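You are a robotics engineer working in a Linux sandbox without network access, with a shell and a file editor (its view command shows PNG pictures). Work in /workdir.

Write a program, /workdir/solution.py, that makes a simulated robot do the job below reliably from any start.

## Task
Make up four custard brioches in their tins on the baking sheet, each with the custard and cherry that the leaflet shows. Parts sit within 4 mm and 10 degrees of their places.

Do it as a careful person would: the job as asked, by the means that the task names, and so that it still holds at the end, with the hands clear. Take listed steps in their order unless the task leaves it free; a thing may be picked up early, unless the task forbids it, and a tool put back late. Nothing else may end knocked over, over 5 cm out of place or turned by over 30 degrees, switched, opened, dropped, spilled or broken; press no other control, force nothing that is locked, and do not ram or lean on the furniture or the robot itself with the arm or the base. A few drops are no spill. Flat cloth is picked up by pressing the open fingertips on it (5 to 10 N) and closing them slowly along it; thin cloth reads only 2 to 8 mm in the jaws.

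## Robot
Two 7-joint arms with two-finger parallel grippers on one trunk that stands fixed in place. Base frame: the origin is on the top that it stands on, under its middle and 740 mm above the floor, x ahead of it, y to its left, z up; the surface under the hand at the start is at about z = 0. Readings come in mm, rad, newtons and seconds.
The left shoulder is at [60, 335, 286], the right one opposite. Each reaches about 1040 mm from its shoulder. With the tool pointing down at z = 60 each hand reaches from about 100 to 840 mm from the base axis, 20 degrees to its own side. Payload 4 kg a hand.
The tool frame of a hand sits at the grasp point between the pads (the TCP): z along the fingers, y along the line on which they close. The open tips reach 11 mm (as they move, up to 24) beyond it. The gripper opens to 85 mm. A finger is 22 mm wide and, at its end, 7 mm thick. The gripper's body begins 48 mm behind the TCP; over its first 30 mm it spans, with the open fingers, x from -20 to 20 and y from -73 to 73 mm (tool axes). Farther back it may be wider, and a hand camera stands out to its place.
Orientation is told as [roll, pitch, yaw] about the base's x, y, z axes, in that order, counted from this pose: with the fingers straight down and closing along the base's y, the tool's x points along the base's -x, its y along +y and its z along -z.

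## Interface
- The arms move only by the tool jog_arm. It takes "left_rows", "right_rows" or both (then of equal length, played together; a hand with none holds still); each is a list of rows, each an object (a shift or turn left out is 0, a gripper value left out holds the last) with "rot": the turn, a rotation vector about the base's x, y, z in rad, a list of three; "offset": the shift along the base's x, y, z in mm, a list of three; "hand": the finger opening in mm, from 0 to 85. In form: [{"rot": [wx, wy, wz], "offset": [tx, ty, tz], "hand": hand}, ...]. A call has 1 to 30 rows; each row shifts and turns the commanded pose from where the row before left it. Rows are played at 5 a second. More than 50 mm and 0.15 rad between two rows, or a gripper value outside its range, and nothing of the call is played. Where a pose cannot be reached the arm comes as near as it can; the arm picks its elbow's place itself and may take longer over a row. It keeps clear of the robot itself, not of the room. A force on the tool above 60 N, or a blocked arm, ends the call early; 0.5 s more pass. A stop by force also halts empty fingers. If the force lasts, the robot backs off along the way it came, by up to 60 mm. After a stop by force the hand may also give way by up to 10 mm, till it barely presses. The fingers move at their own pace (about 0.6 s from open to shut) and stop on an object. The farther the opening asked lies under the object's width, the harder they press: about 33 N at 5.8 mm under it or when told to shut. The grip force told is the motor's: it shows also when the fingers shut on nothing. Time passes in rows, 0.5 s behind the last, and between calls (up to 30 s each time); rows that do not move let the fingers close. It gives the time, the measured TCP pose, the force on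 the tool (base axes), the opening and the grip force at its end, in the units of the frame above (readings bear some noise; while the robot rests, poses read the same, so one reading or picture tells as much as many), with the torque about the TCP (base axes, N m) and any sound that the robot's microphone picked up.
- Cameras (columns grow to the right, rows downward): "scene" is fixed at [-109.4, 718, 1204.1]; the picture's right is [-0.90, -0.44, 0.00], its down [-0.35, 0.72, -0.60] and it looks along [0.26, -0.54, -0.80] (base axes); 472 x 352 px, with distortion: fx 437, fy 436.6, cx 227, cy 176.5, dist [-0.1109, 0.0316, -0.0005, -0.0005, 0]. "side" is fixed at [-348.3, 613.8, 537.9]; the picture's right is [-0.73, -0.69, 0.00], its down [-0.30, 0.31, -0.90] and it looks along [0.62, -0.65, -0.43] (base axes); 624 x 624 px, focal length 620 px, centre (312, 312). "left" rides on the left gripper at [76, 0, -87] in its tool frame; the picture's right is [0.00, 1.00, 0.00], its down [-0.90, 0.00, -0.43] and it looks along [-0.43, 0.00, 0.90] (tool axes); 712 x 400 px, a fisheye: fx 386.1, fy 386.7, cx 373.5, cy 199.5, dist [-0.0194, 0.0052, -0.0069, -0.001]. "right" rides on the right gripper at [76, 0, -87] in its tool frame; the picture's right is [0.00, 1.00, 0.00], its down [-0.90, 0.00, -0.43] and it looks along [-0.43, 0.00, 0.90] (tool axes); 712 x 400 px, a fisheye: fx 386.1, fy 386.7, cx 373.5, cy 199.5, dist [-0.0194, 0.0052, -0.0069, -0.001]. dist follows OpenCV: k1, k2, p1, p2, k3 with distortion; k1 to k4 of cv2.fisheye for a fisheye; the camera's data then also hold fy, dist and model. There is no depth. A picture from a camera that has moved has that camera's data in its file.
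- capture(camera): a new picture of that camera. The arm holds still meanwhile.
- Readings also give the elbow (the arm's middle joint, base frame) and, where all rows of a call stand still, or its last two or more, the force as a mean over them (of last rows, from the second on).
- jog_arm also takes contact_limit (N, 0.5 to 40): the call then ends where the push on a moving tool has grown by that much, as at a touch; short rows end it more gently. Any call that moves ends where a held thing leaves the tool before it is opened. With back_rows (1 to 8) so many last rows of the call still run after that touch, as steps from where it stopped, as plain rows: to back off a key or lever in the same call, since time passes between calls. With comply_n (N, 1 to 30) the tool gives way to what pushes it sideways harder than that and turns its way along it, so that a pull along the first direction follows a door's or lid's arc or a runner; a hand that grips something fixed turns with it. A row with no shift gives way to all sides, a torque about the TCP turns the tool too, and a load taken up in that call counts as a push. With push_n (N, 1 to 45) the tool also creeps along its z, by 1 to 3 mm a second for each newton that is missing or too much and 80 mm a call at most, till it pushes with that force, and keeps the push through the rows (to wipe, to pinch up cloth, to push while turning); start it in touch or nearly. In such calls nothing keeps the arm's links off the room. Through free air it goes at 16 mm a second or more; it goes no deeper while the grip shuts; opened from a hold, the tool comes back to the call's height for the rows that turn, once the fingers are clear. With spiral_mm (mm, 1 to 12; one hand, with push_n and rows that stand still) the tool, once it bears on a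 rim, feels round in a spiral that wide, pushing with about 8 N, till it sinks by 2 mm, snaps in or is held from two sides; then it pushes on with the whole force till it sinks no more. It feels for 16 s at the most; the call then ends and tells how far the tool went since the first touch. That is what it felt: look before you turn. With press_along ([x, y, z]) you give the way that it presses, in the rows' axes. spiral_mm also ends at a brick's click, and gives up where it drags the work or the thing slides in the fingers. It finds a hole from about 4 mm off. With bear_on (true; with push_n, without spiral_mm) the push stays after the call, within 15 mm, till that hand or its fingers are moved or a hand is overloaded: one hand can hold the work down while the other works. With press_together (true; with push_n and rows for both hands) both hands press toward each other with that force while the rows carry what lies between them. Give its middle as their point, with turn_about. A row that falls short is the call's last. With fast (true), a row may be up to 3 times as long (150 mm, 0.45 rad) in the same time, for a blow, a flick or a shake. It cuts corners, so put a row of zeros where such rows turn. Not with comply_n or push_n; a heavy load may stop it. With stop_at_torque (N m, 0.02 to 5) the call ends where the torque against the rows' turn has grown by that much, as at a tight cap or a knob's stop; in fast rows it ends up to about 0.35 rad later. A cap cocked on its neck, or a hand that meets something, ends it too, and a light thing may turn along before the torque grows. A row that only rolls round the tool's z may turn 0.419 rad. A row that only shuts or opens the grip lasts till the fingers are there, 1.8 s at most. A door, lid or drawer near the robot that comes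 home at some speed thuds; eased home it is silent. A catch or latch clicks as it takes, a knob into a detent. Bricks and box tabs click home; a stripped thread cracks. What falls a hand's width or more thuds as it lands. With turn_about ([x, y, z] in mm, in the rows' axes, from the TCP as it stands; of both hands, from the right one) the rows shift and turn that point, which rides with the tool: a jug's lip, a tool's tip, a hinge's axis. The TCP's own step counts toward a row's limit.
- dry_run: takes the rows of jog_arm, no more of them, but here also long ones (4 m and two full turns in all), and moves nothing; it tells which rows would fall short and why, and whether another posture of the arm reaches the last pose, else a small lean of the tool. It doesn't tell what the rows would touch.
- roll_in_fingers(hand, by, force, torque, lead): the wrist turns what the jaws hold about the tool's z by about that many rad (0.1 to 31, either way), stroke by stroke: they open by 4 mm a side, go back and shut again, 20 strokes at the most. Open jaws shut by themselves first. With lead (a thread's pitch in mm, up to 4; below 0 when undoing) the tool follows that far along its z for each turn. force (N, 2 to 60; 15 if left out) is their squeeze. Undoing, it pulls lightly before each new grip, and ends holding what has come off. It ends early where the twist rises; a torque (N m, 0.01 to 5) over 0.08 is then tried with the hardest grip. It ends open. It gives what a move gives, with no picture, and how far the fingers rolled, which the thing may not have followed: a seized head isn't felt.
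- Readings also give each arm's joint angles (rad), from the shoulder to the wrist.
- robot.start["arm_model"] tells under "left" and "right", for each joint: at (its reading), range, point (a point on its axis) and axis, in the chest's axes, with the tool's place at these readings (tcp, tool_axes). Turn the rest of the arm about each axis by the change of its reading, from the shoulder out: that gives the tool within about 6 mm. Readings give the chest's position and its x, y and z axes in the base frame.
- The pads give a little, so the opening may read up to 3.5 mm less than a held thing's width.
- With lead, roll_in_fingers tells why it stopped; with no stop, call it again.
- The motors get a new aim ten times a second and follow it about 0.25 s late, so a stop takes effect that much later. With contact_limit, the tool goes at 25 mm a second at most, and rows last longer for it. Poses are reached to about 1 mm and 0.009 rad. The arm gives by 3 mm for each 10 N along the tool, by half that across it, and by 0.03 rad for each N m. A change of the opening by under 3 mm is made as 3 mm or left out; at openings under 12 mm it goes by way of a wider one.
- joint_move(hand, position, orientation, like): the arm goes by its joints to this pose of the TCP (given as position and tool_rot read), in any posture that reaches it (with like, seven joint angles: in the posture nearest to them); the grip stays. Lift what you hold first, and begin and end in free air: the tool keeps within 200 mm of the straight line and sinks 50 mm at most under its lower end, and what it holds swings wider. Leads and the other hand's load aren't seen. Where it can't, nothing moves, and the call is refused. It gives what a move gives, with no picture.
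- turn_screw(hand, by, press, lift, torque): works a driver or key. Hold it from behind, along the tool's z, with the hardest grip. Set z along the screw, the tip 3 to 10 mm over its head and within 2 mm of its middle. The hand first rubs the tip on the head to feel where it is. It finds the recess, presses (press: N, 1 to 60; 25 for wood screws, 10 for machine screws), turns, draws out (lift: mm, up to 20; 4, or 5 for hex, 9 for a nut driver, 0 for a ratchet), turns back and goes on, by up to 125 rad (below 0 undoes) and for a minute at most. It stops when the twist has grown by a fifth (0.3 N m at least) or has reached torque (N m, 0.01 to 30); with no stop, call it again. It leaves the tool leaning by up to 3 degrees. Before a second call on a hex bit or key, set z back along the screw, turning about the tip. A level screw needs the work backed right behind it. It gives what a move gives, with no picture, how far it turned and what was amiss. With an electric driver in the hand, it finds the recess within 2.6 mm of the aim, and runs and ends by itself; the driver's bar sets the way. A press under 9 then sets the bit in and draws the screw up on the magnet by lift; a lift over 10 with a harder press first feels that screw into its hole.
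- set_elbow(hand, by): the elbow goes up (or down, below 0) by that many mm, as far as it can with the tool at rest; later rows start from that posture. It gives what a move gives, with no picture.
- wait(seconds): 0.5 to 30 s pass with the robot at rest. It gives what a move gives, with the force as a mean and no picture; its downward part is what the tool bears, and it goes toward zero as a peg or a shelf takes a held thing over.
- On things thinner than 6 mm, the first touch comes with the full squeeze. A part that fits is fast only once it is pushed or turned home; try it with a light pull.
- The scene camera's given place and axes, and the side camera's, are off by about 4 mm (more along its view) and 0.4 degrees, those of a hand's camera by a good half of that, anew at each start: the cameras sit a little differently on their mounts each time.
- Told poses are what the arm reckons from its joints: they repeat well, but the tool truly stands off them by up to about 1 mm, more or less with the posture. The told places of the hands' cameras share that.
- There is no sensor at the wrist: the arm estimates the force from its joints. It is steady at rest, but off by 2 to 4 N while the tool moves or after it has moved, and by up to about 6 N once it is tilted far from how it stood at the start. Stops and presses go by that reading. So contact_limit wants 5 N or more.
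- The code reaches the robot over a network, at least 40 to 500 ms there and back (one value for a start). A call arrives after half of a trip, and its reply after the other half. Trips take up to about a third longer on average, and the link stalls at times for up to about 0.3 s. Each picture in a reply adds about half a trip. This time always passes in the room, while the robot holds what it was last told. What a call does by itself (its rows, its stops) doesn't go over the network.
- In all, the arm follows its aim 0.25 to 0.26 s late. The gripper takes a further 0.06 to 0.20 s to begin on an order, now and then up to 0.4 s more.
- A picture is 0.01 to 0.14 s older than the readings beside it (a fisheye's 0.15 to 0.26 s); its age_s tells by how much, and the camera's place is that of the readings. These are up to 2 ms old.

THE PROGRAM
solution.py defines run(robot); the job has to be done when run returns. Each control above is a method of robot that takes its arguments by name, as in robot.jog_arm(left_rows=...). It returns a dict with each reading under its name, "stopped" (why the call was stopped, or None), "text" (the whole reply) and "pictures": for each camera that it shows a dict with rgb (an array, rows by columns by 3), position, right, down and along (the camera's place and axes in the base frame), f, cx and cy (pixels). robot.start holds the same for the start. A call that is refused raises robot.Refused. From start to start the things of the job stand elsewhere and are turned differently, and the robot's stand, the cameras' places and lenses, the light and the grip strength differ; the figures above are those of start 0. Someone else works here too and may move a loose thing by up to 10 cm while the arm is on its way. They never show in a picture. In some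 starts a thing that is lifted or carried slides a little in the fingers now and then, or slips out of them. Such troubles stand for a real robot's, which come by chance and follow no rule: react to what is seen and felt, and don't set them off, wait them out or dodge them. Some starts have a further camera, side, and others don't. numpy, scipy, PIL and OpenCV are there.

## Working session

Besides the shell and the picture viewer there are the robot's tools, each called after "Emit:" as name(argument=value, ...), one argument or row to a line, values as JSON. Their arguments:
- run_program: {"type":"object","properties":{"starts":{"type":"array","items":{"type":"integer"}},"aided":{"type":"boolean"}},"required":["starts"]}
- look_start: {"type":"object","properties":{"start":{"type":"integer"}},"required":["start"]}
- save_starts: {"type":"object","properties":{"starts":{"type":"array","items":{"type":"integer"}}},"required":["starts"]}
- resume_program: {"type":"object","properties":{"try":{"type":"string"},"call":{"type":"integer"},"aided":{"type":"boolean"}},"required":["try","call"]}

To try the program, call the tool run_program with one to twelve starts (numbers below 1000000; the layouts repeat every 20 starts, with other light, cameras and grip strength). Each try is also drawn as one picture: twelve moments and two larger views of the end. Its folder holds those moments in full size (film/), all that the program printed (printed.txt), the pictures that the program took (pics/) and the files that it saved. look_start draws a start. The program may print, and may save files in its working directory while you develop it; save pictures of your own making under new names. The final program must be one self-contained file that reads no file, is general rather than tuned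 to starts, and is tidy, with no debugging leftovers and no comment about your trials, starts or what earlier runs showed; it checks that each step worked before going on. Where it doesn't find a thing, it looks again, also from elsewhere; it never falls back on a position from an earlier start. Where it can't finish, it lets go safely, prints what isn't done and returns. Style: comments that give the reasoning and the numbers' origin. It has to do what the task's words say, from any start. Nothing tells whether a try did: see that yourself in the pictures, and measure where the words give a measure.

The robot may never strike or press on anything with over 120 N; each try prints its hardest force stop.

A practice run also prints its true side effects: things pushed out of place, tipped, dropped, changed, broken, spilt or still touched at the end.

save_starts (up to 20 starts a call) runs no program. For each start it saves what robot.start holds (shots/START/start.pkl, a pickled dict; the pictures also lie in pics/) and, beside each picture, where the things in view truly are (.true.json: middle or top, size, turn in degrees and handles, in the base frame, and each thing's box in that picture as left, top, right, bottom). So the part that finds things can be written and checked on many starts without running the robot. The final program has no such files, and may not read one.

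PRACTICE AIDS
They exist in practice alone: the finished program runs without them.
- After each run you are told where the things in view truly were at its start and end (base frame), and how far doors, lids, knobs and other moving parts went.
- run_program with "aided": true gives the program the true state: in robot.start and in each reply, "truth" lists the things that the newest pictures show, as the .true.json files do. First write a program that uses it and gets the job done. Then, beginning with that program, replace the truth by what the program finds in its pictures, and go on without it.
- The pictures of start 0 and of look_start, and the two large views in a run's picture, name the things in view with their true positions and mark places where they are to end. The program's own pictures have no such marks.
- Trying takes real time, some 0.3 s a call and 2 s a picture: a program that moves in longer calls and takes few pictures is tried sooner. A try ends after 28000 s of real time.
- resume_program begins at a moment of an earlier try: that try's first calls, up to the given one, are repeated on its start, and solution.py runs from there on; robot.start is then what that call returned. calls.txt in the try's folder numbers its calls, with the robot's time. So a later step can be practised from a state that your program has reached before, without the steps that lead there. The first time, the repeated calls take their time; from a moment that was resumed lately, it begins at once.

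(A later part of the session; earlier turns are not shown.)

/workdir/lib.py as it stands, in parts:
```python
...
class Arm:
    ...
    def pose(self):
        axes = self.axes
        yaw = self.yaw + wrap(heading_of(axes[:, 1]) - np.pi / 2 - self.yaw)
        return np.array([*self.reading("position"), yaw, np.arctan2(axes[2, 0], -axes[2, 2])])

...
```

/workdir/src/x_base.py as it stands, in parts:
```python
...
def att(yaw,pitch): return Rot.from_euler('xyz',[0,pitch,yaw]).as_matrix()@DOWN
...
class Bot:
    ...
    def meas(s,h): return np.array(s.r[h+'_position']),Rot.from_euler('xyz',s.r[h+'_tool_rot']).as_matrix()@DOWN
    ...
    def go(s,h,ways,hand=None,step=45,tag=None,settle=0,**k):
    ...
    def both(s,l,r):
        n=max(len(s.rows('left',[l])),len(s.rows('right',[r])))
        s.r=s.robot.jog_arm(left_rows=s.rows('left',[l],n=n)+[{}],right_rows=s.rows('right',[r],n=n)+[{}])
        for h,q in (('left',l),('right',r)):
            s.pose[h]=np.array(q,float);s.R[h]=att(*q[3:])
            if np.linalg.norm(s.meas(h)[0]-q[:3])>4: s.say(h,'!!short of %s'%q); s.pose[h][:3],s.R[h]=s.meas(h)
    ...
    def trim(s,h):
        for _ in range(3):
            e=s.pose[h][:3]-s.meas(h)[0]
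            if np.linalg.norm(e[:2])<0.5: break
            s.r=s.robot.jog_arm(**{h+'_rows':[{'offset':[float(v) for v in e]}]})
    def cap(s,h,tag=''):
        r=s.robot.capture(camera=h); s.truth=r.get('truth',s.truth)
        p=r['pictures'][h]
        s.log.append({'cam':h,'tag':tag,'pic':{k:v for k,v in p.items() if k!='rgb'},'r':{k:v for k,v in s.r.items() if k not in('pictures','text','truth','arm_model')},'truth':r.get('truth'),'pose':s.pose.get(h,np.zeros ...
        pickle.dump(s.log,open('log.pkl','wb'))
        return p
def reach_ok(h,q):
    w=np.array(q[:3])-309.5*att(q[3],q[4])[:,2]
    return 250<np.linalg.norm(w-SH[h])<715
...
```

```bash
cd /workdir && for s in 201 205; do echo == $s; cat runs/011_start$s/log.txt; done
```

```text
== 201
['stopped', 'text', 'every row is in reach', 'truth', 'pictures']
tin first 57.6/20.4(2.0) >57.6/20.5
tin first 57.6/20.6(2.0) >57.6/20.0
tin from 80 ask 58.6: 58.3/0.0(1.2)>58.3/0.1  58.3/0.0(1.4)>58.3/0.1  58.3/0.1(1.4)>58.3/0.0  58.3/0.1(1.2)>58.3/0.1  
tin from 80 ask 58.1: 58.3/0.1(1.2)>58.3/0.1  58.3/0.2(1.4)>58.3/0.0  58.3/0.0(1.2)>58.3/0.1  58.3/0.1(1.4)>58.3/0.0  
tin from 80 ask 57.6: 57.6/0.6(1.4)>57.6/0.8  57.6/0.6(1.4)>57.6/0.3  57.6/0.1(1.2)>57.6/0.4  57.6/0.1(1.5)>57.6/0.1  
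tin from 80 ask 57.2: 57.6/0.0(1.4)>57.6/0.0  57.6/0.0(1.2)>57.6/0.1  57.6/0.0(1.2)>57.6/0.0  57.6/0.1(1.2)>57.6/0.0  
tin from 80 ask 56.8: 57.6/2.0(1.2)>57.6/1.8  57.6/1.1(1.4)>57.6/0.6  57.6/2.8(1.4)>57.6/2.4  57.6/1.1(1.4)>57.6/0.7  
tin from 80 ask 56.4: 57.6/2.8(1.2)>57.6/2.6  57.6/3.9(1.5)>57.6/3.1  57.6/3.8(1.4)>57.6/3.6  57.6/3.5(1.2)>57.6/3.7  
tin from 80 ask 56.0: 57.6/2.1S(2.2)>66.1/0.0  57.6/15.9S(2.2)>57.6/33.9  57.6/33.8(1.6)>57.6/33.2  57.6/33.2(1.4)>57.6/33.7  
tin from 80 ask 55.4: 57.6/20.5(1.7)>57.6/20.4  57.6/20.4(1.6)>57.6/20.3  57.6/20.3(1.6)>57.6/20.9  57.6/16.7(1.3)>57.6/20.3  
tin from 80 ask 54.6: 57.6/19.9(1.6)>57.6/21.0  57.6/20.6(1.6)>57.6/20.5  57.6/20.8(1.6)>57.6/20.2  57.6/17.2(1.3)>57.6/20.7  
tin from 61 ask 58.6: 58.3/0.1(1.5)>58.3/0.1  58.3/0.0(1.0)>58.3/0.1  58.3/0.0(1.5)>58.3/0.1  58.3/0.0(1.6)>58.3/0.1  
tin from 61 ask 58.1: 58.3/0.0(1.5)>58.3/0.0  58.3/0.0(1.5)>58.3/0.0  58.3/0.0(1.5)>58.3/0.0  58.3/0.0(1.6)>58.3/0.1  
tin from 61 ask 57.6: 57.6/0.7(1.6)>57.6/1.0  57.6/0.0(1.5)>57.6/0.6  57.6/0.0(1.5)>57.6/0.1  57.6/0.1(1.5)>57.6/0.0  
tin from 61 ask 57.2: 57.6/0.0(1.2)>57.6/0.1  57.6/0.1(1.2)>57.6/0.0  57.6/0.1(1.2)>57.6/0.0  57.6/0.1(1.2)>57.6/0.1  
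tin from 61 ask 56.8: 57.6/2.3(1.2)>57.6/1.5  57.6/0.4(1.2)>57.6/0.6  57.6/1.7(1.2)>57.6/2.6  57.6/0.8(1.3)>57.6/0.6  
tin from 61 ask 56.4: 57.6/3.2(1.2)>57.6/2.7  57.6/3.1(1.2)>57.6/2.9  57.6/3.0(1.2)>57.6/3.2  57.6/3.6(1.2)>57.6/3.6  
tin from 61 ask 56.0: 57.6/33.4(1.4)>57.6/32.8  57.6/33.3(1.4)>57.6/33.1  57.6/33.1(1.4)>57.6/33.4  57.6/2.9S(2.1)>57.6/17.5  
tin from 61 ask 55.4: 57.6/20.8(1.4)>57.6/20.5  57.6/20.6(1.4)>57.6/20.8  57.6/20.4(1.4)>57.6/20.9  57.6/20.6(1.4)>57.6/20.3  
tin from 61 ask 54.6: 57.6/20.3(1.4)>57.6/20.6  57.6/20.5(1.4)>57.6/20.5  57.6/20.3(1.4)>57.6/20.2  57.6/17.5(1.5)>57.6/17.1  
dough from 74 ask 47.0: 48.1/0.9(1.5)>47.5/0.6  46.8/0.1(1.4)>47.2/0.8  47.2/0.5(1.4)>47.2/0.5  47.5/0.9(1.2)>47.5/0.8  
dough from 50 ask 47.0: 45.5/1.3(1.6)>45.5/1.8  45.5/1.0(1.5)>45.5/0.9  45.5/1.5(1.5)>45.5/0.9  47.5/0.6(1.5)>47.5/0.7  
dough from 74 ask 46.0: 46.1/1.2(1.2)>46.1/1.3  46.4/0.1(1.4)>46.4/1.0  45.5/1.2(1.6)>45.5/1.5  45.5/2.0(1.2)>45.5/1.2  
dough from 50 ask 46.0: 45.2/2.4(1.2)>45.2/1.7  45.2/3.2(1.2)>44.8/2.0  45.2/1.6(1.4)>45.5/1.0  45.2/2.2(1.3)>45.2/1.5  
dough from 74 ask 45.0: 45.5/0.6(1.4)>45.5/1.6  44.8/1.4(1.6)>45.2/1.3  45.2/1.4(1.4)>45.5/0.8  44.5/1.5(1.6)>44.5/2.0  
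dough from 50 ask 45.0: 44.8/2.8(1.2)>44.8/1.7  44.8/1.7(1.4)>44.8/1.6  45.2/1.8(1.2)>45.2/1.5  45.5/0.8(1.4)>45.5/1.2  
dough from 74 ask 44.0: 43.6/2.5(1.6)>43.9/1.9  43.6/2.0(1.6)>43.6/2.3  43.6/2.3(1.7)>43.6/2.6  43.6/2.1(1.4)>43.6/1.7  
dough from 50 ask 44.0: 43.9/1.4(1.4)>43.9/2.2  44.5/1.9(1.3)>44.5/1.3  44.8/1.8S(2.0)>44.8/1.3  43.6/2.0(1.4)>43.6/2.6  
dough from 74 ask 43.0: 43.2/3.2(1.2)>43.2/1.7  43.6/1.9(1.4)>43.6/2.3  43.2/2.6(1.5)>43.2/1.9  43.6/2.0(1.4)>43.6/1.9  
dough from 50 ask 43.0: 42.5/2.7(1.4)>42.5/2.8  43.6/2.5(1.2)>43.6/1.3  42.8/2.2(1.3)>42.5/1.9  42.5/1.6(1.4)>42.5/1.8  
dough from 74 ask 42.0: 42.5/3.3(1.2)>42.5/2.1  42.8/1.8(1.2)>42.8/1.5  41.6/2.6(1.5)>41.6/2.7  41.6/3.4(1.4)>41.6/1.9  
dough from 50 ask 42.0: 41.9/2.1(1.4)>41.9/2.8  42.5/2.9(1.2)>42.8/1.7  41.6/3.0(1.4)>41.6/2.5  41.2/3.3(1.2)>41.2/3.4  
dough from 74 ask 41.0: 41.9/8.7S(2.2)>41.9/1.3  41.6/1.6(1.4)>41.6/1.9  40.9/1.7(1.6)>40.9/2.2  41.2/2.0(1.6)>41.2/1.2  
dough from 50 ask 41.0: 41.6/1.5(1.4)>41.6/1.8  40.9/2.2(1.4)>40.9/1.8  41.2/2.3(1.2)>41.2/2.3  39.6/18.8(1.3)>41.6/1.1  
dough from 74 ask 40.0: 40.0/2.6(1.6)>40.0/3.3  40.9/2.4(1.2)>40.9/2.2  40.0/2.3(1.6)>40.0/2.7  40.9/2.5(1.4)>40.9/2.6  
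dough from 50 ask 40.0: 41.2/1.7S(1.9)>41.2/1.8  40.9/2.1(1.3)>40.9/2.1  39.6/2.5(1.4)>39.6/3.0  40.0/2.2(1.2)>40.0/2.3  
== 205
['stopped', 'text', 'every row is in reach', 'truth', 'pictures']
tin first 57.6/21.4(1.7) >57.6/21.3
tin first 57.6/21.5(1.6) >57.6/21.7
tin from 80 ask 58.6: 58.4/0.0(1.0)>58.4/0.0  58.4/0.1(1.0)>58.4/0.0  58.4/0.1(1.0)>58.4/0.1  58.4/0.0(1.2)>58.4/0.1  
tin from 80 ask 58.1: 58.4/0.1(1.2)>58.4/0.1  58.4/0.1(1.2)>58.4/0.1  58.4/0.0(1.2)>58.4/0.1  58.4/0.0(1.0)>58.4/0.2  
tin from 80 ask 57.6: 57.6/0.8(1.0)>57.6/0.5  57.6/0.6(1.2)>57.6/0.2  57.6/0.0(1.2)>57.6/0.3  57.6/0.1(1.0)>57.6/0.1  
tin from 80 ask 57.2: 57.6/0.1(1.0)>57.6/0.1  57.6/0.1(1.0)>57.6/0.1  57.6/0.0(1.3)>57.6/0.0  57.6/0.1(1.0)>57.6/0.0  
tin from 80 ask 56.8: 57.6/1.9(1.0)>57.6/2.1  57.6/0.7(0.9)>57.6/1.2  57.6/2.3(1.0)>57.6/2.3  57.6/0.8(1.1)>57.6/1.0  
tin from 80 ask 56.4: 57.6/2.5(1.0)>57.6/2.3  57.6/4.0(1.0)>57.6/3.5  57.6/3.4(0.9)>57.6/3.5  57.6/3.4(1.0)>57.6/3.5  
tin from 80 ask 56.0: 57.6/3.6S(1.7)>57.6/3.1  57.6/3.1S(1.9)>57.6/3.5  57.6/34.7(1.0)>57.6/20.0  57.6/34.6(1.0)>57.6/15.2  
tin from 80 ask 55.4: 57.6/17.3(1.5)>57.6/17.3  57.6/17.6(1.4)>57.6/17.6  57.6/16.8(0.9)>57.6/16.8  57.6/17.5(1.0)>57.6/17.4  
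tin from 80 ask 54.6: 57.6/16.8(1.2)>57.6/17.3  57.6/17.5(1.2)>57.6/17.0  57.6/17.8(1.2)>57.6/17.6  57.6/17.8(1.4)>57.6/17.8  
tin from 61 ask 58.6: 58.4/0.1(1.2)>58.4/0.0  58.4/0.1(1.3)>58.4/0.1  58.4/0.1(1.2)>58.4/0.1  58.4/0.0(1.3)>58.4/0.0  
tin from 61 ask 58.1: 58.4/0.2(1.3)>58.4/0.0  58.4/0.1(1.3)>58.4/0.0  58.4/0.0(1.3)>58.4/0.0  58.4/0.1(1.3)>58.4/0.1  
tin from 61 ask 57.6: 57.6/0.4(1.3)>57.6/0.8  57.6/0.2(1.3)>57.6/0.3  57.6/0.0(1.3)>57.6/0.0  57.6/0.1(1.3)>57.6/0.1  
tin from 61 ask 57.2: 57.6/0.1(1.0)>57.6/0.1  57.6/0.1(0.9)>57.6/0.0  57.6/0.0(1.0)>57.6/0.1  57.6/0.1(0.9)>57.6/0.0  
tin from 61 ask 56.8: 57.6/2.4(1.0)>57.6/2.4  57.6/0.1(1.0)>57.6/0.2  57.6/2.2(0.9)>57.6/2.6  57.6/1.0(1.0)>57.6/1.0  
tin from 61 ask 56.4: 57.6/2.6(1.0)>57.6/2.8  57.6/3.3(1.2)>57.6/3.2  57.6/3.7(1.0)>57.6/3.3  57.6/3.3(1.0)>57.6/3.6  
tin from 61 ask 56.0: 63.2/2.3S(1.7)>58.8/2.9  57.6/3.8S(1.7)>57.6/2.5  57.6/4.1S(1.7)>57.6/1.8  57.6/3.5S(1.7)>63.6/0.1  
tin from 61 ask 55.4: 57.6/17.1(1.2)>57.6/17.3  57.6/17.6(1.2)>57.6/17.4  57.6/17.1(1.2)>57.6/17.0  57.6/17.0(1.2)>57.6/17.0  
tin from 61 ask 54.6: 57.6/20.6(1.2)>57.6/20.8  57.6/17.8(1.2)>57.6/17.2  57.6/17.4(1.0)>57.6/17.1  57.6/17.8(1.2)>57.6/17.6  
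dough from 74 ask 47.0: 47.6/0.4(1.2)>47.6/0.7  45.6/1.6(1.4)>46.0/1.6  47.2/0.8(1.2)>47.2/0.6  47.2/0.2(1.2)>47.2/1.4  
dough from 50 ask 47.0: 46.0/2.2(1.3)>46.0/1.5  47.2/0.8(1.3)>47.2/1.1  47.2/1.1(1.2)>47.2/0.3  48.0/0.1S(1.6)>46.4/0.6  
dough from 74 ask 46.0: 46.0/1.1(1.2)>46.4/1.2  45.6/1.6(1.2)>45.6/1.6  45.6/1.9(1.4)>45.6/1.9  44.0/25.1(1.0)>46.4/0.8  
dough from 50 ask 46.0: 45.2/2.3(1.2)>45.2/1.9  46.4/1.0(1.0)>46.4/1.1  45.2/2.0(1.1)>45.2/2.1  46.4/1.0(1.0)>46.4/1.3  
dough from 74 ask 45.0: 46.4/0.0S(1.9)>40.4/0.1  45.6/0.3S(1.7)>45.2/1.1  44.4/2.0(1.4)>44.4/2.0  46.4/0.1S(1.7)>44.4/3.1  
dough from 50 ask 45.0: 44.0/2.7(1.2)>44.0/1.7  45.2/1.3(0.9)>45.2/1.4  46.4/0.0S(1.6)>49.2/0.1  44.4/1.4(1.2)>44.4/2.1  
dough from 74 ask 44.0: 43.6/2.2(1.4)>43.6/1.9  45.2/2.0S(2.0)>44.8/1.4  44.4/1.6(1.3)>44.4/2.4  43.6/3.3(1.0)>43.6/2.7  
dough from 50 ask 44.0: 44.0/2.8(1.2)>44.0/1.9  44.4/1.9(1.0)>44.8/2.7  44.0/2.5(0.9)>44.0/2.4  44.4/2.1(1.0)>44.4/2.0  
dough from 74 ask 43.0: 45.2/1.4S(1.6)>43.6/0.2  42.8/2.8(1.3)>42.8/3.2  43.6/2.7(1.2)>43.6/2.7  42.4/3.7(1.4)>42.4/3.2  
dough from 50 ask 43.0: 42.4/3.6(1.2)>42.4/3.4  44.4/1.9S(1.7)>44.0/1.6  43.6/2.9(1.0)>43.6/2.6  42.8/4.1(1.0)>42.8/3.1  
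dough from 74 ask 42.0: 40.8/4.8(1.4)>40.8/4.8  42.8/3.8(1.2)>42.8/3.4  41.2/3.8(1.4)>41.2/4.6  41.6/4.3(1.3)>41.6/3.7  
dough from 50 ask 42.0: 40.8/5.1(1.2)>40.8/5.2  42.8/3.6(1.2)>42.8/3.1  40.8/4.9(1.2)>40.8/5.4  42.8/3.0(1.0)>42.8/2.6  
dough from 74 ask 41.0: 42.0/3.8(1.2)>42.0/3.6  42.0/3.4(1.2)>42.0/3.3  42.4/0.0(1.5)>40.8/3.5  41.6/3.7(1.0)>41.6/2.9  
dough from 50 ask 41.0: 41.6/2.9(1.2)>41.6/3.2  40.4/4.3(1.1)>40.4/5.0  40.8/3.2(1.2)>40.8/3.8  41.6/2.9(1.0)>41.6/2.8  
dough from 74 ask 40.0: 38.8/6.9(1.4)>38.8/7.4  39.2/6.4(1.4)>39.2/6.4  42.4/1.7S(1.7)>40.0/3.6  39.2/5.2(1.2)>39.2/5.4  
dough from 50 ask 40.0: 39.6/5.8(1.0)>39.6/5.3  39.2/5.5(1.2)>39.2/5.1  42.4/2.1S(1.6)>40.0/3.4  41.6/1.9S(2.0)>45.2/2.7  
```

```bash
cd /workdir
cat > src/x_grip5.py <<'EOF'
PARK={'left':[330,480,260,0,0],'right':[330,-540,260,0,0]}
def run(robot):
    b=Bot(robot); out=open('log.txt','w')
    def P_(*a,**k): print(*a,file=out,flush=True,**k)
    T=[t for t in b.truth if t['tilt']<5 and 'sheet' not in t['name'] and 200<t['centre'][0]<495]
    b.both(PARK['left'],PARK['right'])
    def J(h,ws):
        t0=b.r['time_s']; b.r=r=robot.jog_arm(**{h+'_rows':[{'hand':float(w)} for w in ws]})
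        return '%.1f/%.1f%s'%(r[h+'_grip_width'],r[h+'_grip_force'],'S' if r['stopped'] else '')
    def W(h,s=0.5):
        b.r=r=robot.wait(seconds=s); return '>%.1f/%.1f'%(r[h+'_grip_width'],r[h+'_grip_force'])
    plan={'vanilla':(51,[(30.5,26.5,1)]*2),'chocolate':(51,[(30,26.0,1)]*2),'dough':(74,[(53,49.3,2),(52,48,1),(51.5,47.3,1)]),'red':(44,[(24,20.2,1),(24,19.7,1)]),'green':(44,[(24,20.0,1)])}
    for key,(op,variants) in plan.items():
        for t,(w1,w2,n) in zip([t for t in T if key in t['name'].split()],variants):
            x,y,z=t['centre']; h='left' if y>-50 else 'right'
            gz={'dough':57.3,'red':40.8,'green':40.8}.get(key,47.4)
            ps=[p for p in np.arange(0,0.8,0.05) if reach_ok(h,[x,y,gz,0,p])]
            if not ps: continue
            pitch=ps[0]; back=-att(0,pitch)[:,2]
            def P(dz): return [*(np.array([x,y,z])+back*(gz-z)+[0,0,dz]),0,pitch]
            b.go(h,[[*b.pose[h][:2],160,0,0],P(110),P(45)],hand=op,settle=1); b.cap(h,'hover')
            u=min([u for u in b.truth if u['name']==t['name']],key=lambda u:np.linalg.norm(np.subtract(u['centre'],t['centre'])))
            if np.linalg.norm(np.subtract(u['centre'],t['centre']))<3:
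                b.go(h,[P(45),P(0)],step=15);b.trim(h)
                P_(key,w2,end=':  ')
                for rep in range(10):
                    b.r=robot.jog_arm(**{h+'_rows':[{'offset':[0,1.2*(-1)**rep*(1 if rep else 0.5),0]}]})
                    J(h,[w1]); s=J(h,[w2]).split('/')[0]
                    for _ in range(n): s+=' '+J(h,[b.r[h+'_grip_width']-1.7])
                    a=b.r[h+'_grip_width']; w=W(h)
                    P_(s+(w if abs(a-b.r[h+'_grip_width'])>0.7 else ''),end=' | ')
                    J(h,[op])
                P_()
            b.pose[h][:3],b.R[h]=b.meas(h)
            b.go(h,[P(100),PARK[h]])
EOF
cat src/x_base.py src/x_grip5.py > solution.py
```

```text
(no output)
```

Emit:
run_program(
  starts=[200,201,205],
  aided=true,
)

```text
start 200: the program ran to its end; ended at 710 s after 664 calls; force stops 0; side effects: none; picture: runs/012_start200/film.png
truly, at the start (base frame, mm): ringed baking sheet middle [345.0, -100.0, 19.0], turned -90.0 degrees; silver fluted tin middle [165.0, 40.0, 19.0], turned -173.0 degrees; hollowed dough ball middle [185.0, 147.0, 32.0], turned 7.0 degrees; set vanilla custard middle [465.0, -245.0, 23.0], turned -80.0 degrees; red candied cherry middle [300.0, -280.0, 21.0], turned -90.0 degrees; silver fluted tin middle [270.0, 357.0, 25.0], turned -177.0 degrees; hollowed dough ball middle [476.0, 275.0, 32.0], turned -16.0 degrees; set vanilla custard middle [470.0, -344.0, 23.0], turned -46.0 degrees; red candied cherry middle [240.0, -345.0, 21.0], turned -90.0 degrees; black fluted tin middle [385.0, 245.0, 25.0], turned 153.0 degrees; hollowed dough ball middle [461.0, -552.0, 32.0], turned 157.0 degrees; set chocolate custard middle [348.0, -417.0, 23.0], turned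 -135.0 degrees; green candied cherry middle [240.0, -280.0, 21.0], turned -90.0 degrees; black fluted tin middle [505.0, 180.0, 25.0], turned -53.0 degrees; hollowed dough ball middle [276.0, -401.0, 32.0], turned -122.0 degrees; set chocolate custard middle [368.0, -354.0, 23.0], turned 28.0 degrees
truly, at the end (base frame, mm): ringed baking sheet middle [345.0, -100.0, 19.0], turned -90.0 degrees; silver fluted tin middle [165.0, 40.0, 19.0], turned -173.0 degrees; hollowed dough ball middle [185.0, 147.0, 32.0], turned 7.0 degrees; set vanilla custard middle [465.0, -246.0, 23.0], turned -77.0 degrees; red candied cherry middle [300.0, -280.0, 21.0], turned -90.0 degrees; silver fluted tin middle [270.0, 357.0, 25.0], turned -177.0 degrees; hollowed dough ball middle [476.0, 275.0, 32.0], turned -15.0 degrees; set vanilla custard middle [470.0, -344.0, 23.0], turned -47.0 degrees; red candied cherry middle [240.0, -345.0, 21.0], turned -90.0 degrees; black fluted tin middle [385.0, 245.0, 25.0], turned 153.0 degrees; hollowed dough ball middle [461.0, -552.0, 32.0], turned 159.0 degrees; set chocolate custard middle [348.0, -418.0, 23.0], turned -135.0 degrees; green candied cherry middle [240.0, -281.0, 21.0], turned -90.0 degrees; black fluted tin middle [505.0, 180.0, 25.0], turned -53.0 degrees; hollowed dough ball middle [276.0, -400.0, 32.0], turned -126.0 degrees; set chocolate custard middle [368.0, -355.0, 23.0], turned 27.0 degrees

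start 201: the program ran to its end; ended at 769 s after 593 calls; force stops 0; side effects: none; picture: runs/012_start201/film.png
truly, at the start (base frame, mm): ringed baking sheet middle [331.0, -94.0, 19.0], turned -91.0 degrees; silver fluted tin middle [176.0, 214.0, 25.0], turned 11.0 degrees; hollowed dough ball middle [474.0, 155.0, 32.0], turned 97.0 degrees; set vanilla custard middle [488.0, -65.0, 23.0], turned -7.0 degrees; red candied cherry middle [283.0, -273.0, 21.0], turned -91.0 degrees; silver fluted tin middle [419.0, 353.0, 25.0], turned -58.0 degrees; hollowed dough ball middle [317.0, 307.0, 32.0], turned -109.0 degrees; set vanilla custard middle [235.0, -408.0, 23.0], turned -110.0 degrees; red candied cherry middle [222.0, -337.0, 21.0], turned -91.0 degrees; black fluted tin middle [201.0, 327.0, 25.0], turned -89.0 degrees; hollowed dough ball middle [484.0, -435.0, 32.0], turned 56.0 degrees; set chocolate custard middle [361.0, -341.0, 23.0], turned -114.0 degrees; green candied cherry middle [223.0, -272.0, 21.0], turned -91.0 degrees; black fluted tin middle [522.0, 236.0, 20.0], turned -38.0 degrees; hollowed dough ball middle [312.0, -472.0, 32.0], turned 37.0 degrees; set chocolate custard middle [287.0, -584.0, 13.0], turned -175.0 degrees
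truly, at the end (base frame, mm): ringed baking sheet middle [331.0, -94.0, 19.0], turned -91.0 degrees; silver fluted tin middle [176.0, 214.0, 25.0], turned 11.0 degrees; hollowed dough ball middle [475.0, 154.0, 32.0], turned 98.0 degrees; set vanilla custard middle [489.0, -65.0, 23.0], turned -9.0 degrees; red candied cherry middle [283.0, -273.0, 21.0], turned -91.0 degrees; silver fluted tin middle [419.0, 353.0, 25.0], turned -58.0 degrees; hollowed dough ball middle [317.0, 308.0, 32.0], turned -105.0 degrees; set vanilla custard middle [235.0, -408.0, 23.0], turned -108.0 degrees; red candied cherry middle [222.0, -337.0, 21.0], turned -91.0 degrees; black fluted tin middle [201.0, 327.0, 25.0], turned -89.0 degrees; hollowed dough ball middle [485.0, -437.0, 32.0], turned 50.0 degrees; set chocolate custard middle [361.0, -342.0, 23.0], turned -112.0 degrees; green candied cherry middle [223.0, -272.0, 21.0], turned -91.0 degrees; black fluted tin middle [522.0, 236.0, 20.0], turned -38.0 degrees; hollowed dough ball middle [312.0, -472.0, 32.0], turned 37.0 degrees; set chocolate custard middle [287.0, -584.0, 13.0], turned -175.0 degrees

start 205: the program ran to its end; ended at 648 s after 604 calls; force stops 0; side effects: none; picture: runs/012_start205/film.png
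truly, at the start (base frame, mm): ringed baking sheet middle [329.0, -25.0, 19.0], turned -90.0 degrees; silver fluted tin middle [187.0, 175.0, 25.0], turned -164.0 degrees; hollowed dough ball middle [295.0, 412.0, 32.0], turned -174.0 degrees; set vanilla custard middle [450.0, -169.0, 23.0], turned -71.0 degrees; red candied cherry middle [285.0, -205.0, 21.0], turned -90.0 degrees; silver fluted tin middle [177.0, -22.0, 25.0], turned -178.0 degrees; hollowed dough ball middle [178.0, 335.0, 32.0], turned 122.0 degrees; set vanilla custard middle [241.0, -498.0, 11.0], turned 176.0 degrees; red candied cherry middle [225.0, -270.0, 21.0], turned -90.0 degrees; black fluted tin middle [228.0, 257.0, 25.0], turned -4.0 degrees; hollowed dough ball middle [403.0, -479.0, 32.0], turned 151.0 degrees; set chocolate custard middle [307.0, -431.0, 23.0], turned 5.0 degrees; green candied cherry middle [225.0, -205.0, 21.0], turned -90.0 degrees; black fluted tin middle [378.0, 317.0, 25.0], turned 71.0 degrees; hollowed dough ball middle [416.0, -338.0, 32.0], turned -150.0 degrees; set chocolate custard middle [454.0, -410.0, 23.0], turned 99.0 degrees
truly, at the end (base frame, mm): ringed baking sheet middle [329.0, -25.0, 19.0], turned -90.0 degrees; silver fluted tin middle [187.0, 175.0, 25.0], turned -164.0 degrees; hollowed dough ball middle [295.0, 412.0, 32.0], turned -173.0 degrees; set vanilla custard middle [450.0, -170.0, 23.0], turned -73.0 degrees; red candied cherry middle [342.0, -250.0, 21.0], turned -90.0 degrees; silver fluted tin middle [177.0, -22.0, 25.0], turned -178.0 degrees; hollowed dough ball middle [178.0, 335.0, 32.0], turned 122.0 degrees; set vanilla custard middle [241.0, -498.0, 11.0], turned 176.0 degrees; red candied cherry middle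 [225.0, -270.0, 21.0], turned -90.0 degrees; black fluted tin middle [228.0, 257.0, 25.0], turned -4.0 degrees; hollowed dough ball middle [405.0, -478.0, 32.0], turned 153.0 degrees; set chocolate custard middle [307.0, -430.0, 23.0], turned 6.0 degrees; green candied cherry middle [225.0, -205.0, 21.0], turned -90.0 degrees; black fluted tin middle [378.0, 317.0, 25.0], turned 71.0 degrees; hollowed dough ball middle [415.0, -338.0, 32.0], turned -151.0 degrees; set chocolate custard middle [454.0, -411.0, 23.0], turned 103.0 degrees
```

```bash
cd /workdir && for s in 200 201 205; do echo == $s; cat runs/012_start$s/log.txt; done
```

```text
== 200
vanilla 26.5:  26.1 26.1/0.1 | 26.1 26.1/0.2 | 26.1 26.1/0.0 | 26.1 26.1/0.1 | 26.1 26.1/0.1 | 26.1 26.1/0.0 | 27.3 27.3/0.0 | 27.3 27.3/0.0 | 27.3 27.3/0.1 | 26.7 24.4/0.9 | 
vanilla 26.5:  26.4 26.4/0.2 | 26.4 26.4/0.1 | 26.1 26.1/0.1 | 26.1 26.1/0.1 | 26.1 26.1/0.1 | 26.1 26.1/0.0 | 26.1 26.1/0.0 | 26.1 26.1/0.1 | 26.1 26.1/0.1 | 27.3 27.3/0.0 | 
chocolate 26.0:  26.1 26.1/0.0 | 26.1 26.1/0.0 | 26.1 26.1/0.0 | 26.1 26.1/0.1 | 26.1 26.1/0.1 | 26.1 26.1/0.0 | 26.1 26.1/0.2 | 26.1 26.1/0.1 | 26.1 26.1/0.0 | 26.1 26.1/0.0 | 
chocolate 26.0:  26.1 24.4/1.5 | 26.4 26.4/0.0 | 26.4 26.4/0.1 | 26.4 26.4/0.0 | 26.4 26.4/0.0 | 26.4 26.4/0.0 | 26.1 26.1/0.0 | 26.1 26.1/0.1 | 26.1 26.1/0.0 | 26.1 26.1/0.0 | 
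dough 49.3:  49.3 49.3/0.0 49.3/0.0 | 49.3 49.3/0.0 49.3/0.0 | 49.3 49.3/0.1 49.3/0.0 | 49.3 49.3/0.0 49.3/0.1 | 49.3 49.3/0.0 49.3/0.0 | 49.3 49.3/0.1 49.3/0.0 | 49.3 49.3/0.0 49.3/0.1 | 49.3 49.3/0.0 49.3/0.0 | 49.3 49.3/0.0 49.3/0.1 | 49.3 49.3/0.1 49.3/0.1 | 
dough 48:  48.4 46.7/0.7S | 48.7 48.7/0.1 | 48.4 48.4/0.1 | 48.7 48.7/0.1 | 48.4 48.4/0.0 | 48.7 48.7/0.3 | 48.7 48.7/0.0 | 48.7 48.7/0.4 | 48.7 48.7/0.1 | 48.7 48.7/0.1 | 
dough 47.3:  46.1 44.7/3.2 | 47.6 46.4/0.7S | 47.6 47.6/3.8S>46.4/1.2 | 47.6 47.6/6.9S>46.4/1.8 | 47.6 46.7/3.2S | 47.6 46.7/0.7S | 48.7 47.6/0.7S | 46.1 45.5/2.1S | 47.6 47.3/1.9S | 48.1 47.3/1.5S | 
red 20.2:  20.0 20.0/0.1 | 20.0 20.0/0.0 | 20.0 20.0/0.0 | 20.0 20.0/0.2 | 20.0 20.0/0.0 | 20.0 20.0/0.1 | 20.0 20.0/0.1 | 20.0 20.0/0.1 | 20.0 20.0/0.0 | 19.7 19.7/0.1 | 
red 19.7:  19.7 19.7/0.0 | 19.7 19.7/0.0 | 19.7 19.7/0.1 | 19.7 19.7/0.1 | 19.7 19.7/0.1 | 19.7 19.7/0.0 | 19.7 19.7/0.0 | 19.7 19.7/0.1 | 19.7 19.7/0.1 | 19.7 19.7/0.0 | 
green 20.0:  19.7 19.7/0.0 | 19.7 19.7/0.1 | 19.7 19.7/0.2 | 19.7 19.7/0.0 | 19.7 19.7/0.0 | 19.7 19.7/0.0 | 19.7 19.7/0.0 | 19.7 19.7/0.1 | 19.7 19.7/0.0 | 19.7 19.7/0.1 | 
== 201
vanilla 26.5:  26.5 26.5/0.2 | 26.5 26.5/0.1 | 26.5 26.5/0.1 | 26.5 26.5/0.0 | 26.5 26.5/0.1 | 26.5 26.5/0.1 | 26.5 26.5/0.1 | 26.5 26.5/0.1 | 26.5 26.5/0.0 | 26.5 26.5/0.0 | 
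vanilla 26.5:  26.5 26.5/0.0 | 26.5 26.5/0.0 | 26.5 26.5/0.1 | 26.5 26.5/0.0 | 26.5 26.5/0.0 | 26.5 26.5/0.0 | 26.5 26.5/0.0 | 26.5 26.5/0.0 | 26.5 26.5/0.1 | 26.5 26.5/0.0 | 
chocolate 26.0:  26.5 26.5/0.2 | 26.5 26.5/0.1 | 26.5 26.5/0.0 | 26.5 26.5/0.1 | 26.5 26.5/0.1 | 26.5 26.5/0.1 | 26.5 26.5/0.0 | 26.5 26.5/0.0 | 26.5 26.5/0.1 | 26.5 26.5/0.1 | 
dough 49.3:  49.1 49.1/0.4 49.1/0.5 | 49.1 46.8/0.8 46.8/4.4S>45.5/1.6 | 49.7 49.7/0.4 49.7/0.2 | 49.7 49.7/0.1 49.7/0.1 | 49.7 49.7/0.0 49.7/0.1 | 49.7 49.7/0.1 49.7/0.0 | 49.7 49.7/0.1 49.7/0.0 | 49.7 49.7/0.0 49.7/0.1 | 49.7 49.7/0.0 49.7/0.1 | 49.7 49.7/0.0 49.7/0.0 | 
dough 48:  47.5 45.2/1.2 | 48.1 48.1/0.1 | 48.1 48.1/0.1 | 48.1 48.1/0.1 | 48.1 48.1/0.0 | 48.1 48.1/0.0 | 48.4 48.4/0.0 | 48.4 48.4/0.0 | 48.4 48.4/0.0 | 48.4 48.4/0.0 | 
dough 47.3:  47.5 47.5/5.4S>46.4/0.7 | 47.5 46.4/0.6S | 47.5 46.8/0.4S | 46.1 46.8/8.6S>44.8/1.8 | 48.1 46.8/0.7S | 47.5 46.4/0.5S | 47.5 46.4/1.2S | 47.2 46.1/1.0S | 48.1 47.5/3.8S>46.8/0.9 | 47.5 46.4/1.2S | 
red 20.2:  20.0 20.0/0.1 | 20.0 20.0/0.2 | 20.0 20.0/0.1 | 20.0 20.0/0.0 | 20.0 20.0/0.0 | 20.0 20.0/0.0 | 20.0 20.0/0.1 | 20.0 20.0/0.0 | 20.0 20.0/0.0 | 20.0 20.0/0.0 | 
red 19.7:  20.0 20.0/0.1 | 20.0 20.0/0.1 | 20.0 20.0/0.1 | 20.0 20.0/0.0 | 20.0 20.0/0.0 | 20.0 20.0/0.1 | 20.0 20.0/0.0 | 20.0 20.0/0.0 | 20.0 20.0/0.0 | 20.0 20.0/0.1 | 
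green 20.0:  20.0 20.0/0.0 | 20.0 20.0/0.2 | 20.0 20.0/0.1 | 20.0 20.0/0.2 | 20.0 20.0/0.0 | 20.0 20.0/0.0 | 20.0 20.0/0.1 | 20.0 20.0/0.1 | 20.0 20.0/0.0 | 20.0 20.0/0.0 | 
== 205
vanilla 26.5:  26.0 24.0/2.1 | 26.8 26.8/0.1 | 26.8 26.8/0.0 | 26.8 26.8/0.0 | 26.8 26.8/0.0 | 26.8 26.8/0.1 | 26.8 26.8/0.1 | 26.8 26.8/0.1 | 26.8 26.8/0.1 | 26.8 26.8/0.1 | 
vanilla 26.5:  26.8 26.8/0.1 | 26.8 26.8/0.0 | 26.8 26.8/0.0 | 26.8 26.8/0.0 | 26.8 26.8/0.0 | 26.8 26.8/0.1 | 26.8 26.8/0.0 | 26.8 26.8/0.1 | 26.8 26.8/0.1 | 26.8 26.8/0.1 | 
chocolate 26.0:  26.0 24.8/0.0S | 25.6 25.6/0.0 | 25.6 25.6/0.0 | 25.6 25.6/0.0 | 25.6 25.6/0.0 | 25.6 25.6/0.0 | 25.6 25.6/0.0 | 25.6 25.6/0.0 | 25.6 25.6/0.1 | 25.6 25.6/0.0 | 
chocolate 26.0:  25.6 23.6/2.1 | 26.4 26.4/0.1 | 26.4 26.4/0.0 | 26.4 26.4/0.1 | 26.4 26.4/0.1 | 26.4 26.4/0.1 | 26.4 26.4/0.0 | 26.4 26.4/0.0 | 26.4 26.4/0.1 | 26.4 26.4/0.0 | 
dough 49.3:  49.2 49.2/0.1 49.2/0.1 | 49.2 49.2/0.2 49.2/0.1 | 49.2 49.2/0.1 49.2/0.0 | 49.2 49.2/0.4 49.2/0.1 | 49.6 49.6/0.1 49.6/0.6 | 49.6 49.6/0.2 49.6/0.4 | 49.6 49.6/0.0 49.6/0.0 | 49.6 49.6/0.2 49.6/0.0 | 49.6 49.6/0.2 49.6/0.2 | 49.6 49.6/0.0 49.6/0.0 | 
dough 48:  48.8 47.6/0.0S | 48.8 47.6/0.1S | 48.8 47.6/0.1S | 48.8 47.2/0.4S | 48.8 47.2/0.7S | 48.4 47.6/0.3S | 48.4 47.2/0.5S | 48.4 47.2/0.4S | 48.4 46.0/1.4 | 48.0 46.0/1.6 | 
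dough 47.3:  44.4 39.2/20.7>50.0/0.0 | 48.0 46.8/0.1S | 48.0 47.2/1.5S | 48.0 46.8/0.0S | 48.0 46.8/0.0S | 48.0 45.6/1.9 | 47.6 45.2/1.8 | 47.2 45.2/1.7 | 48.0 47.2/1.3S | 48.0 46.8/0.3S | 
red 19.7:  19.6 19.6/0.0 | 19.6 19.6/0.0 | 19.6 19.6/0.1 | 19.6 19.6/0.1 | 19.6 19.6/0.0 | 19.6 19.6/0.0 | 19.6 19.6/0.0 | 19.6 19.6/0.0 | 19.6 19.6/0.1 | 19.6 19.6/0.1 | 
green 20.0:  19.6 19.6/0.1 | 19.6 19.6/0.1 | 19.6 19.6/0.1 | 19.6 19.6/0.0 | 19.6 19.6/0.0 | 19.6 19.6/0.0 | 19.6 19.6/0.0 | 19.6 19.6/0.1 | 19.6 19.6/0.1 | 19.6 19.6/0.0 | 
```

```bash
cd /workdir
cat > src/x_grip6.py <<'EOF'
PARK={'left':[330,480,260,0,0],'right':[330,-540,260,0,0]}
def run(robot):
    b=Bot(robot); out=open('log.txt','w')
    def P_(*a,**k): print(*a,file=out,flush=True,**k)
    T=[t for t in b.truth if t['tilt']<5 and 'sheet' not in t['name'] and 200<t['centre'][0]<495]
    b.both(PARK['left'],PARK['right'])
    def J(h,ws,mv=0):
        t0=b.r['time_s']; b.r=r=robot.jog_arm(**{h+'_rows':[{'hand':float(w),'offset':[0,0,mv*(-1)**i]} for i,w in enumerate(ws)]})
        return '%.1f/%.1f%s(%.1f)'%(r[h+'_grip_width'],r[h+'_grip_force'],'S' if r['stopped'] else '',r['time_s']-t0)
    def W(h,s=0.5):
        a=b.r[h+'_grip_width'],b.r[h+'_grip_force']
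        b.r=r=robot.wait(seconds=s); c=r[h+'_grip_width'],r[h+'_grip_force']
        return '>%.1f/%.1f'%c if abs(a[0]-c[0])>0.7 or abs(a[1]-c[1])>2 else ''
    plan={'tin':[None],'vanilla':[(26.7,[24.5],0),(28,[24.4],0)],'chocolate':[(28.2,[23.2,24.5],0.6),(28.2,[23.2,24.5],0)]}
    for key,variants in plan.items():
        for t,v in zip([t for t in T if key in t['name'].split()],variants):
            x,y,z=t['centre']; h='left' if y>-50 else 'right'; op=80 if key=='tin' else 51
            gz=47.2
            ps=[p for p in np.arange(0,0.8,0.05) if reach_ok(h,[x,y,gz,0,p])]
            if not ps: continue
            pitch=ps[0]; back=-att(0,pitch)[:,2]
            def P(dz): return [*(np.array([x,y,z])+back*(gz-z)+[0,0,dz]),0,pitch]
            b.go(h,[[*b.pose[h][:2],160,0,0],P(110),P(45)],hand=op,settle=1); b.cap(h,'hover')
            u=min([u for u in b.truth if u['name']==t['name']],key=lambda u:np.linalg.norm(np.subtract(u['centre'],t['centre'])))
            if np.linalg.norm(np.subtract(u['centre'],t['centre']))<3:
                b.go(h,[P(45),P(0)],step=15);b.trim(h)
                if key=='tin':
                    for _ in range(2): J(h,[52.0]); w0=b.r[h+'_grip_width']; J(h,[72.0])
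                    for pre,ds,mv in [(3.6,(1.6,.3),0),(3.6,(2.4,1.1),0),(3.6,(1.6,.3),.6),(3.6,(2.4,1.1),.6),(3.6,(3,.5),.6),(3.6,(4,.5),.6),(1,(1.1,),0),(1.5,(.6,),0),(3.6,(1.4,),0),(3.6,(1.8,),0),(3.6,(2.0,),0)]:
                        P_('tin',w0,pre,ds,mv,end=': ')
                        for rep in range(3):
                            J(h,[68.0]); J(h,[w0+pre]); P_(J(h,[w0-d for d in ds],mv)+W(h),end='  ')
                        P_()
                else:
                    P_(key,v,end=':  ')
                    for rep in range(14):
                        s=J(h,[v[0]]).split('/')[0]
                        P_(s,J(h,v[1],v[2])+W(h),end=' | ')
                        J(h,[36])
                    P_()
                J(h,[op])
            b.pose[h][:3],b.R[h]=b.meas(h)
            b.go(h,[P(100),PARK[h]])
EOF
cat src/x_base.py src/x_grip6.py > solution.py
```

```text
(no output)
```

Emit:
run_program(
  starts=[200,205],
  aided=true,
)

```text
start 200: the program ran to its end; ended at 451 s after 392 calls; force stops 0; side effects: bb custard1 broken; picture: runs/013_start200/film.png
truly, at the start (base frame, mm): ringed baking sheet middle [345.0, -100.0, 19.0], turned -90.0 degrees; silver fluted tin middle [165.0, 40.0, 19.0], turned -173.0 degrees; hollowed dough ball middle [185.0, 147.0, 32.0], turned 7.0 degrees; set vanilla custard middle [465.0, -245.0, 23.0], turned -80.0 degrees; red candied cherry middle [300.0, -280.0, 21.0], turned -90.0 degrees; silver fluted tin middle [270.0, 357.0, 25.0], turned -177.0 degrees; hollowed dough ball middle [476.0, 275.0, 32.0], turned -16.0 degrees; set vanilla custard middle [470.0, -344.0, 23.0], turned -46.0 degrees; red candied cherry middle [240.0, -345.0, 21.0], turned -90.0 degrees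; black fluted tin middle [385.0, 245.0, 25.0], turned 153.0 degrees; hollowed dough ball middle [461.0, -552.0, 32.0], turned 157.0 degrees; set chocolate custard middle [348.0, -417.0, 23.0], turned -135.0 degrees; green candied cherry middle [240.0, -280.0, 21.0], turned -90.0 degrees; black fluted tin middle [505.0, 180.0, 25.0], turned -53.0 degrees; hollowed dough ball middle [276.0, -401.0, 32.0], turned -122.0 degrees; set chocolate custard middle [368.0, -354.0, 23.0], turned 28.0 degrees
truly, at the end (base frame, mm): ringed baking sheet middle [345.0, -100.0, 19.0], turned -90.0 degrees; silver fluted tin middle [164.0, 40.0, 18.0], turned -172.0 degrees; hollowed dough ball middle [185.0, 147.0, 32.0], turned 7.0 degrees; set vanilla custard middle [465.0, -245.0, 23.0], turned -79.0 degrees; red candied cherry middle [300.0, -280.0, 21.0], turned -90.0 degrees; silver fluted tin middle [269.0, 357.0, 25.0], turned -177.0 degrees; hollowed dough ball middle [476.0, 275.0, 32.0], turned -15.0 degrees; set vanilla custard middle [470.0, -343.0, 23.0], turned -46.0 degrees; red candied cherry middle [240.0, -345.0, 21.0], turned -90.0 degrees; black fluted tin middle [385.0, 245.0, 25.0], turned 153.0 degrees; hollowed dough ball middle [461.0, -552.0, 32.0], turned 157.0 degrees; set chocolate custard middle [348.0, -417.0, 23.0], turned -135.0 degrees; green candied cherry middle [240.0, -280.0, 21.0], turned -90.0 degrees; black fluted tin middle [505.0, 180.0, 25.0], turned -53.0 degrees; hollowed dough ball middle [276.0, -401.0, 32.0], turned -122.0 degrees; set chocolate custard middle [368.0, -354.0, 23.0], turned 27.0 degrees

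start 205: the program ran to its end; ended at 390 s after 337 calls; force stops 0; side effects: none; picture: runs/013_start205/film.png
truly, at the start (base frame, mm): ringed baking sheet middle [329.0, -25.0, 19.0], turned -90.0 degrees; silver fluted tin middle [187.0, 175.0, 25.0], turned -164.0 degrees; hollowed dough ball middle [295.0, 412.0, 32.0], turned -174.0 degrees; set vanilla custard middle [450.0, -169.0, 23.0], turned -71.0 degrees; red candied cherry middle [285.0, -205.0, 21.0], turned -90.0 degrees; silver fluted tin middle [177.0, -22.0, 25.0], turned -178.0 degrees; hollowed dough ball middle [178.0, 335.0, 32.0], turned 122.0 degrees; set vanilla custard middle [241.0, -498.0, 11.0], turned 176.0 degrees; red candied cherry middle [225.0, -270.0, 21.0], turned -90.0 degrees; black fluted tin middle [228.0, 257.0, 25.0], turned -4.0 degrees; hollowed dough ball middle [403.0, -479.0, 32.0], turned 151.0 degrees; set chocolate custard middle [307.0, -431.0, 23.0], turned 5.0 degrees; green candied cherry middle [225.0, -205.0, 21.0], turned -90.0 degrees; black fluted tin middle [378.0, 317.0, 25.0], turned 71.0 degrees; hollowed dough ball middle [416.0, -338.0, 32.0], turned -150.0 degrees; set chocolate custard middle [454.0, -410.0, 23.0], turned 99.0 degrees
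truly, at the end (base frame, mm): ringed baking sheet middle [329.0, -25.0, 19.0], turned -90.0 degrees; silver fluted tin middle [187.0, 175.0, 25.0], turned -164.0 degrees; hollowed dough ball middle [295.0, 412.0, 32.0], turned -174.0 degrees; set vanilla custard middle [449.0, -169.0, 23.0], turned -73.0 degrees; red candied cherry middle [285.0, -205.0, 21.0], turned -90.0 degrees; silver fluted tin middle [177.0, -22.0, 25.0], turned -178.0 degrees; hollowed dough ball middle [178.0, 335.0, 32.0], turned 122.0 degrees; set vanilla custard middle [241.0, -498.0, 11.0], turned 176.0 degrees; red candied cherry middle [225.0, -270.0, 21.0], turned -90.0 degrees; black fluted tin middle [227.0, 257.0, 25.0], turned -6.0 degrees; hollowed dough ball middle [403.0, -479.0, 32.0], turned 151.0 degrees; set chocolate custard middle [361.0, -424.0, 23.0], turned 11.0 degrees; green candied cherry middle [225.0, -205.0, 21.0], turned -90.0 degrees; black fluted tin middle [378.0, 317.0, 25.0], turned 71.0 degrees; hollowed dough ball middle [416.0, -338.0, 32.0], turned -150.0 degrees; set chocolate custard middle [454.0, -411.0, 23.0], turned 102.0 degrees
```

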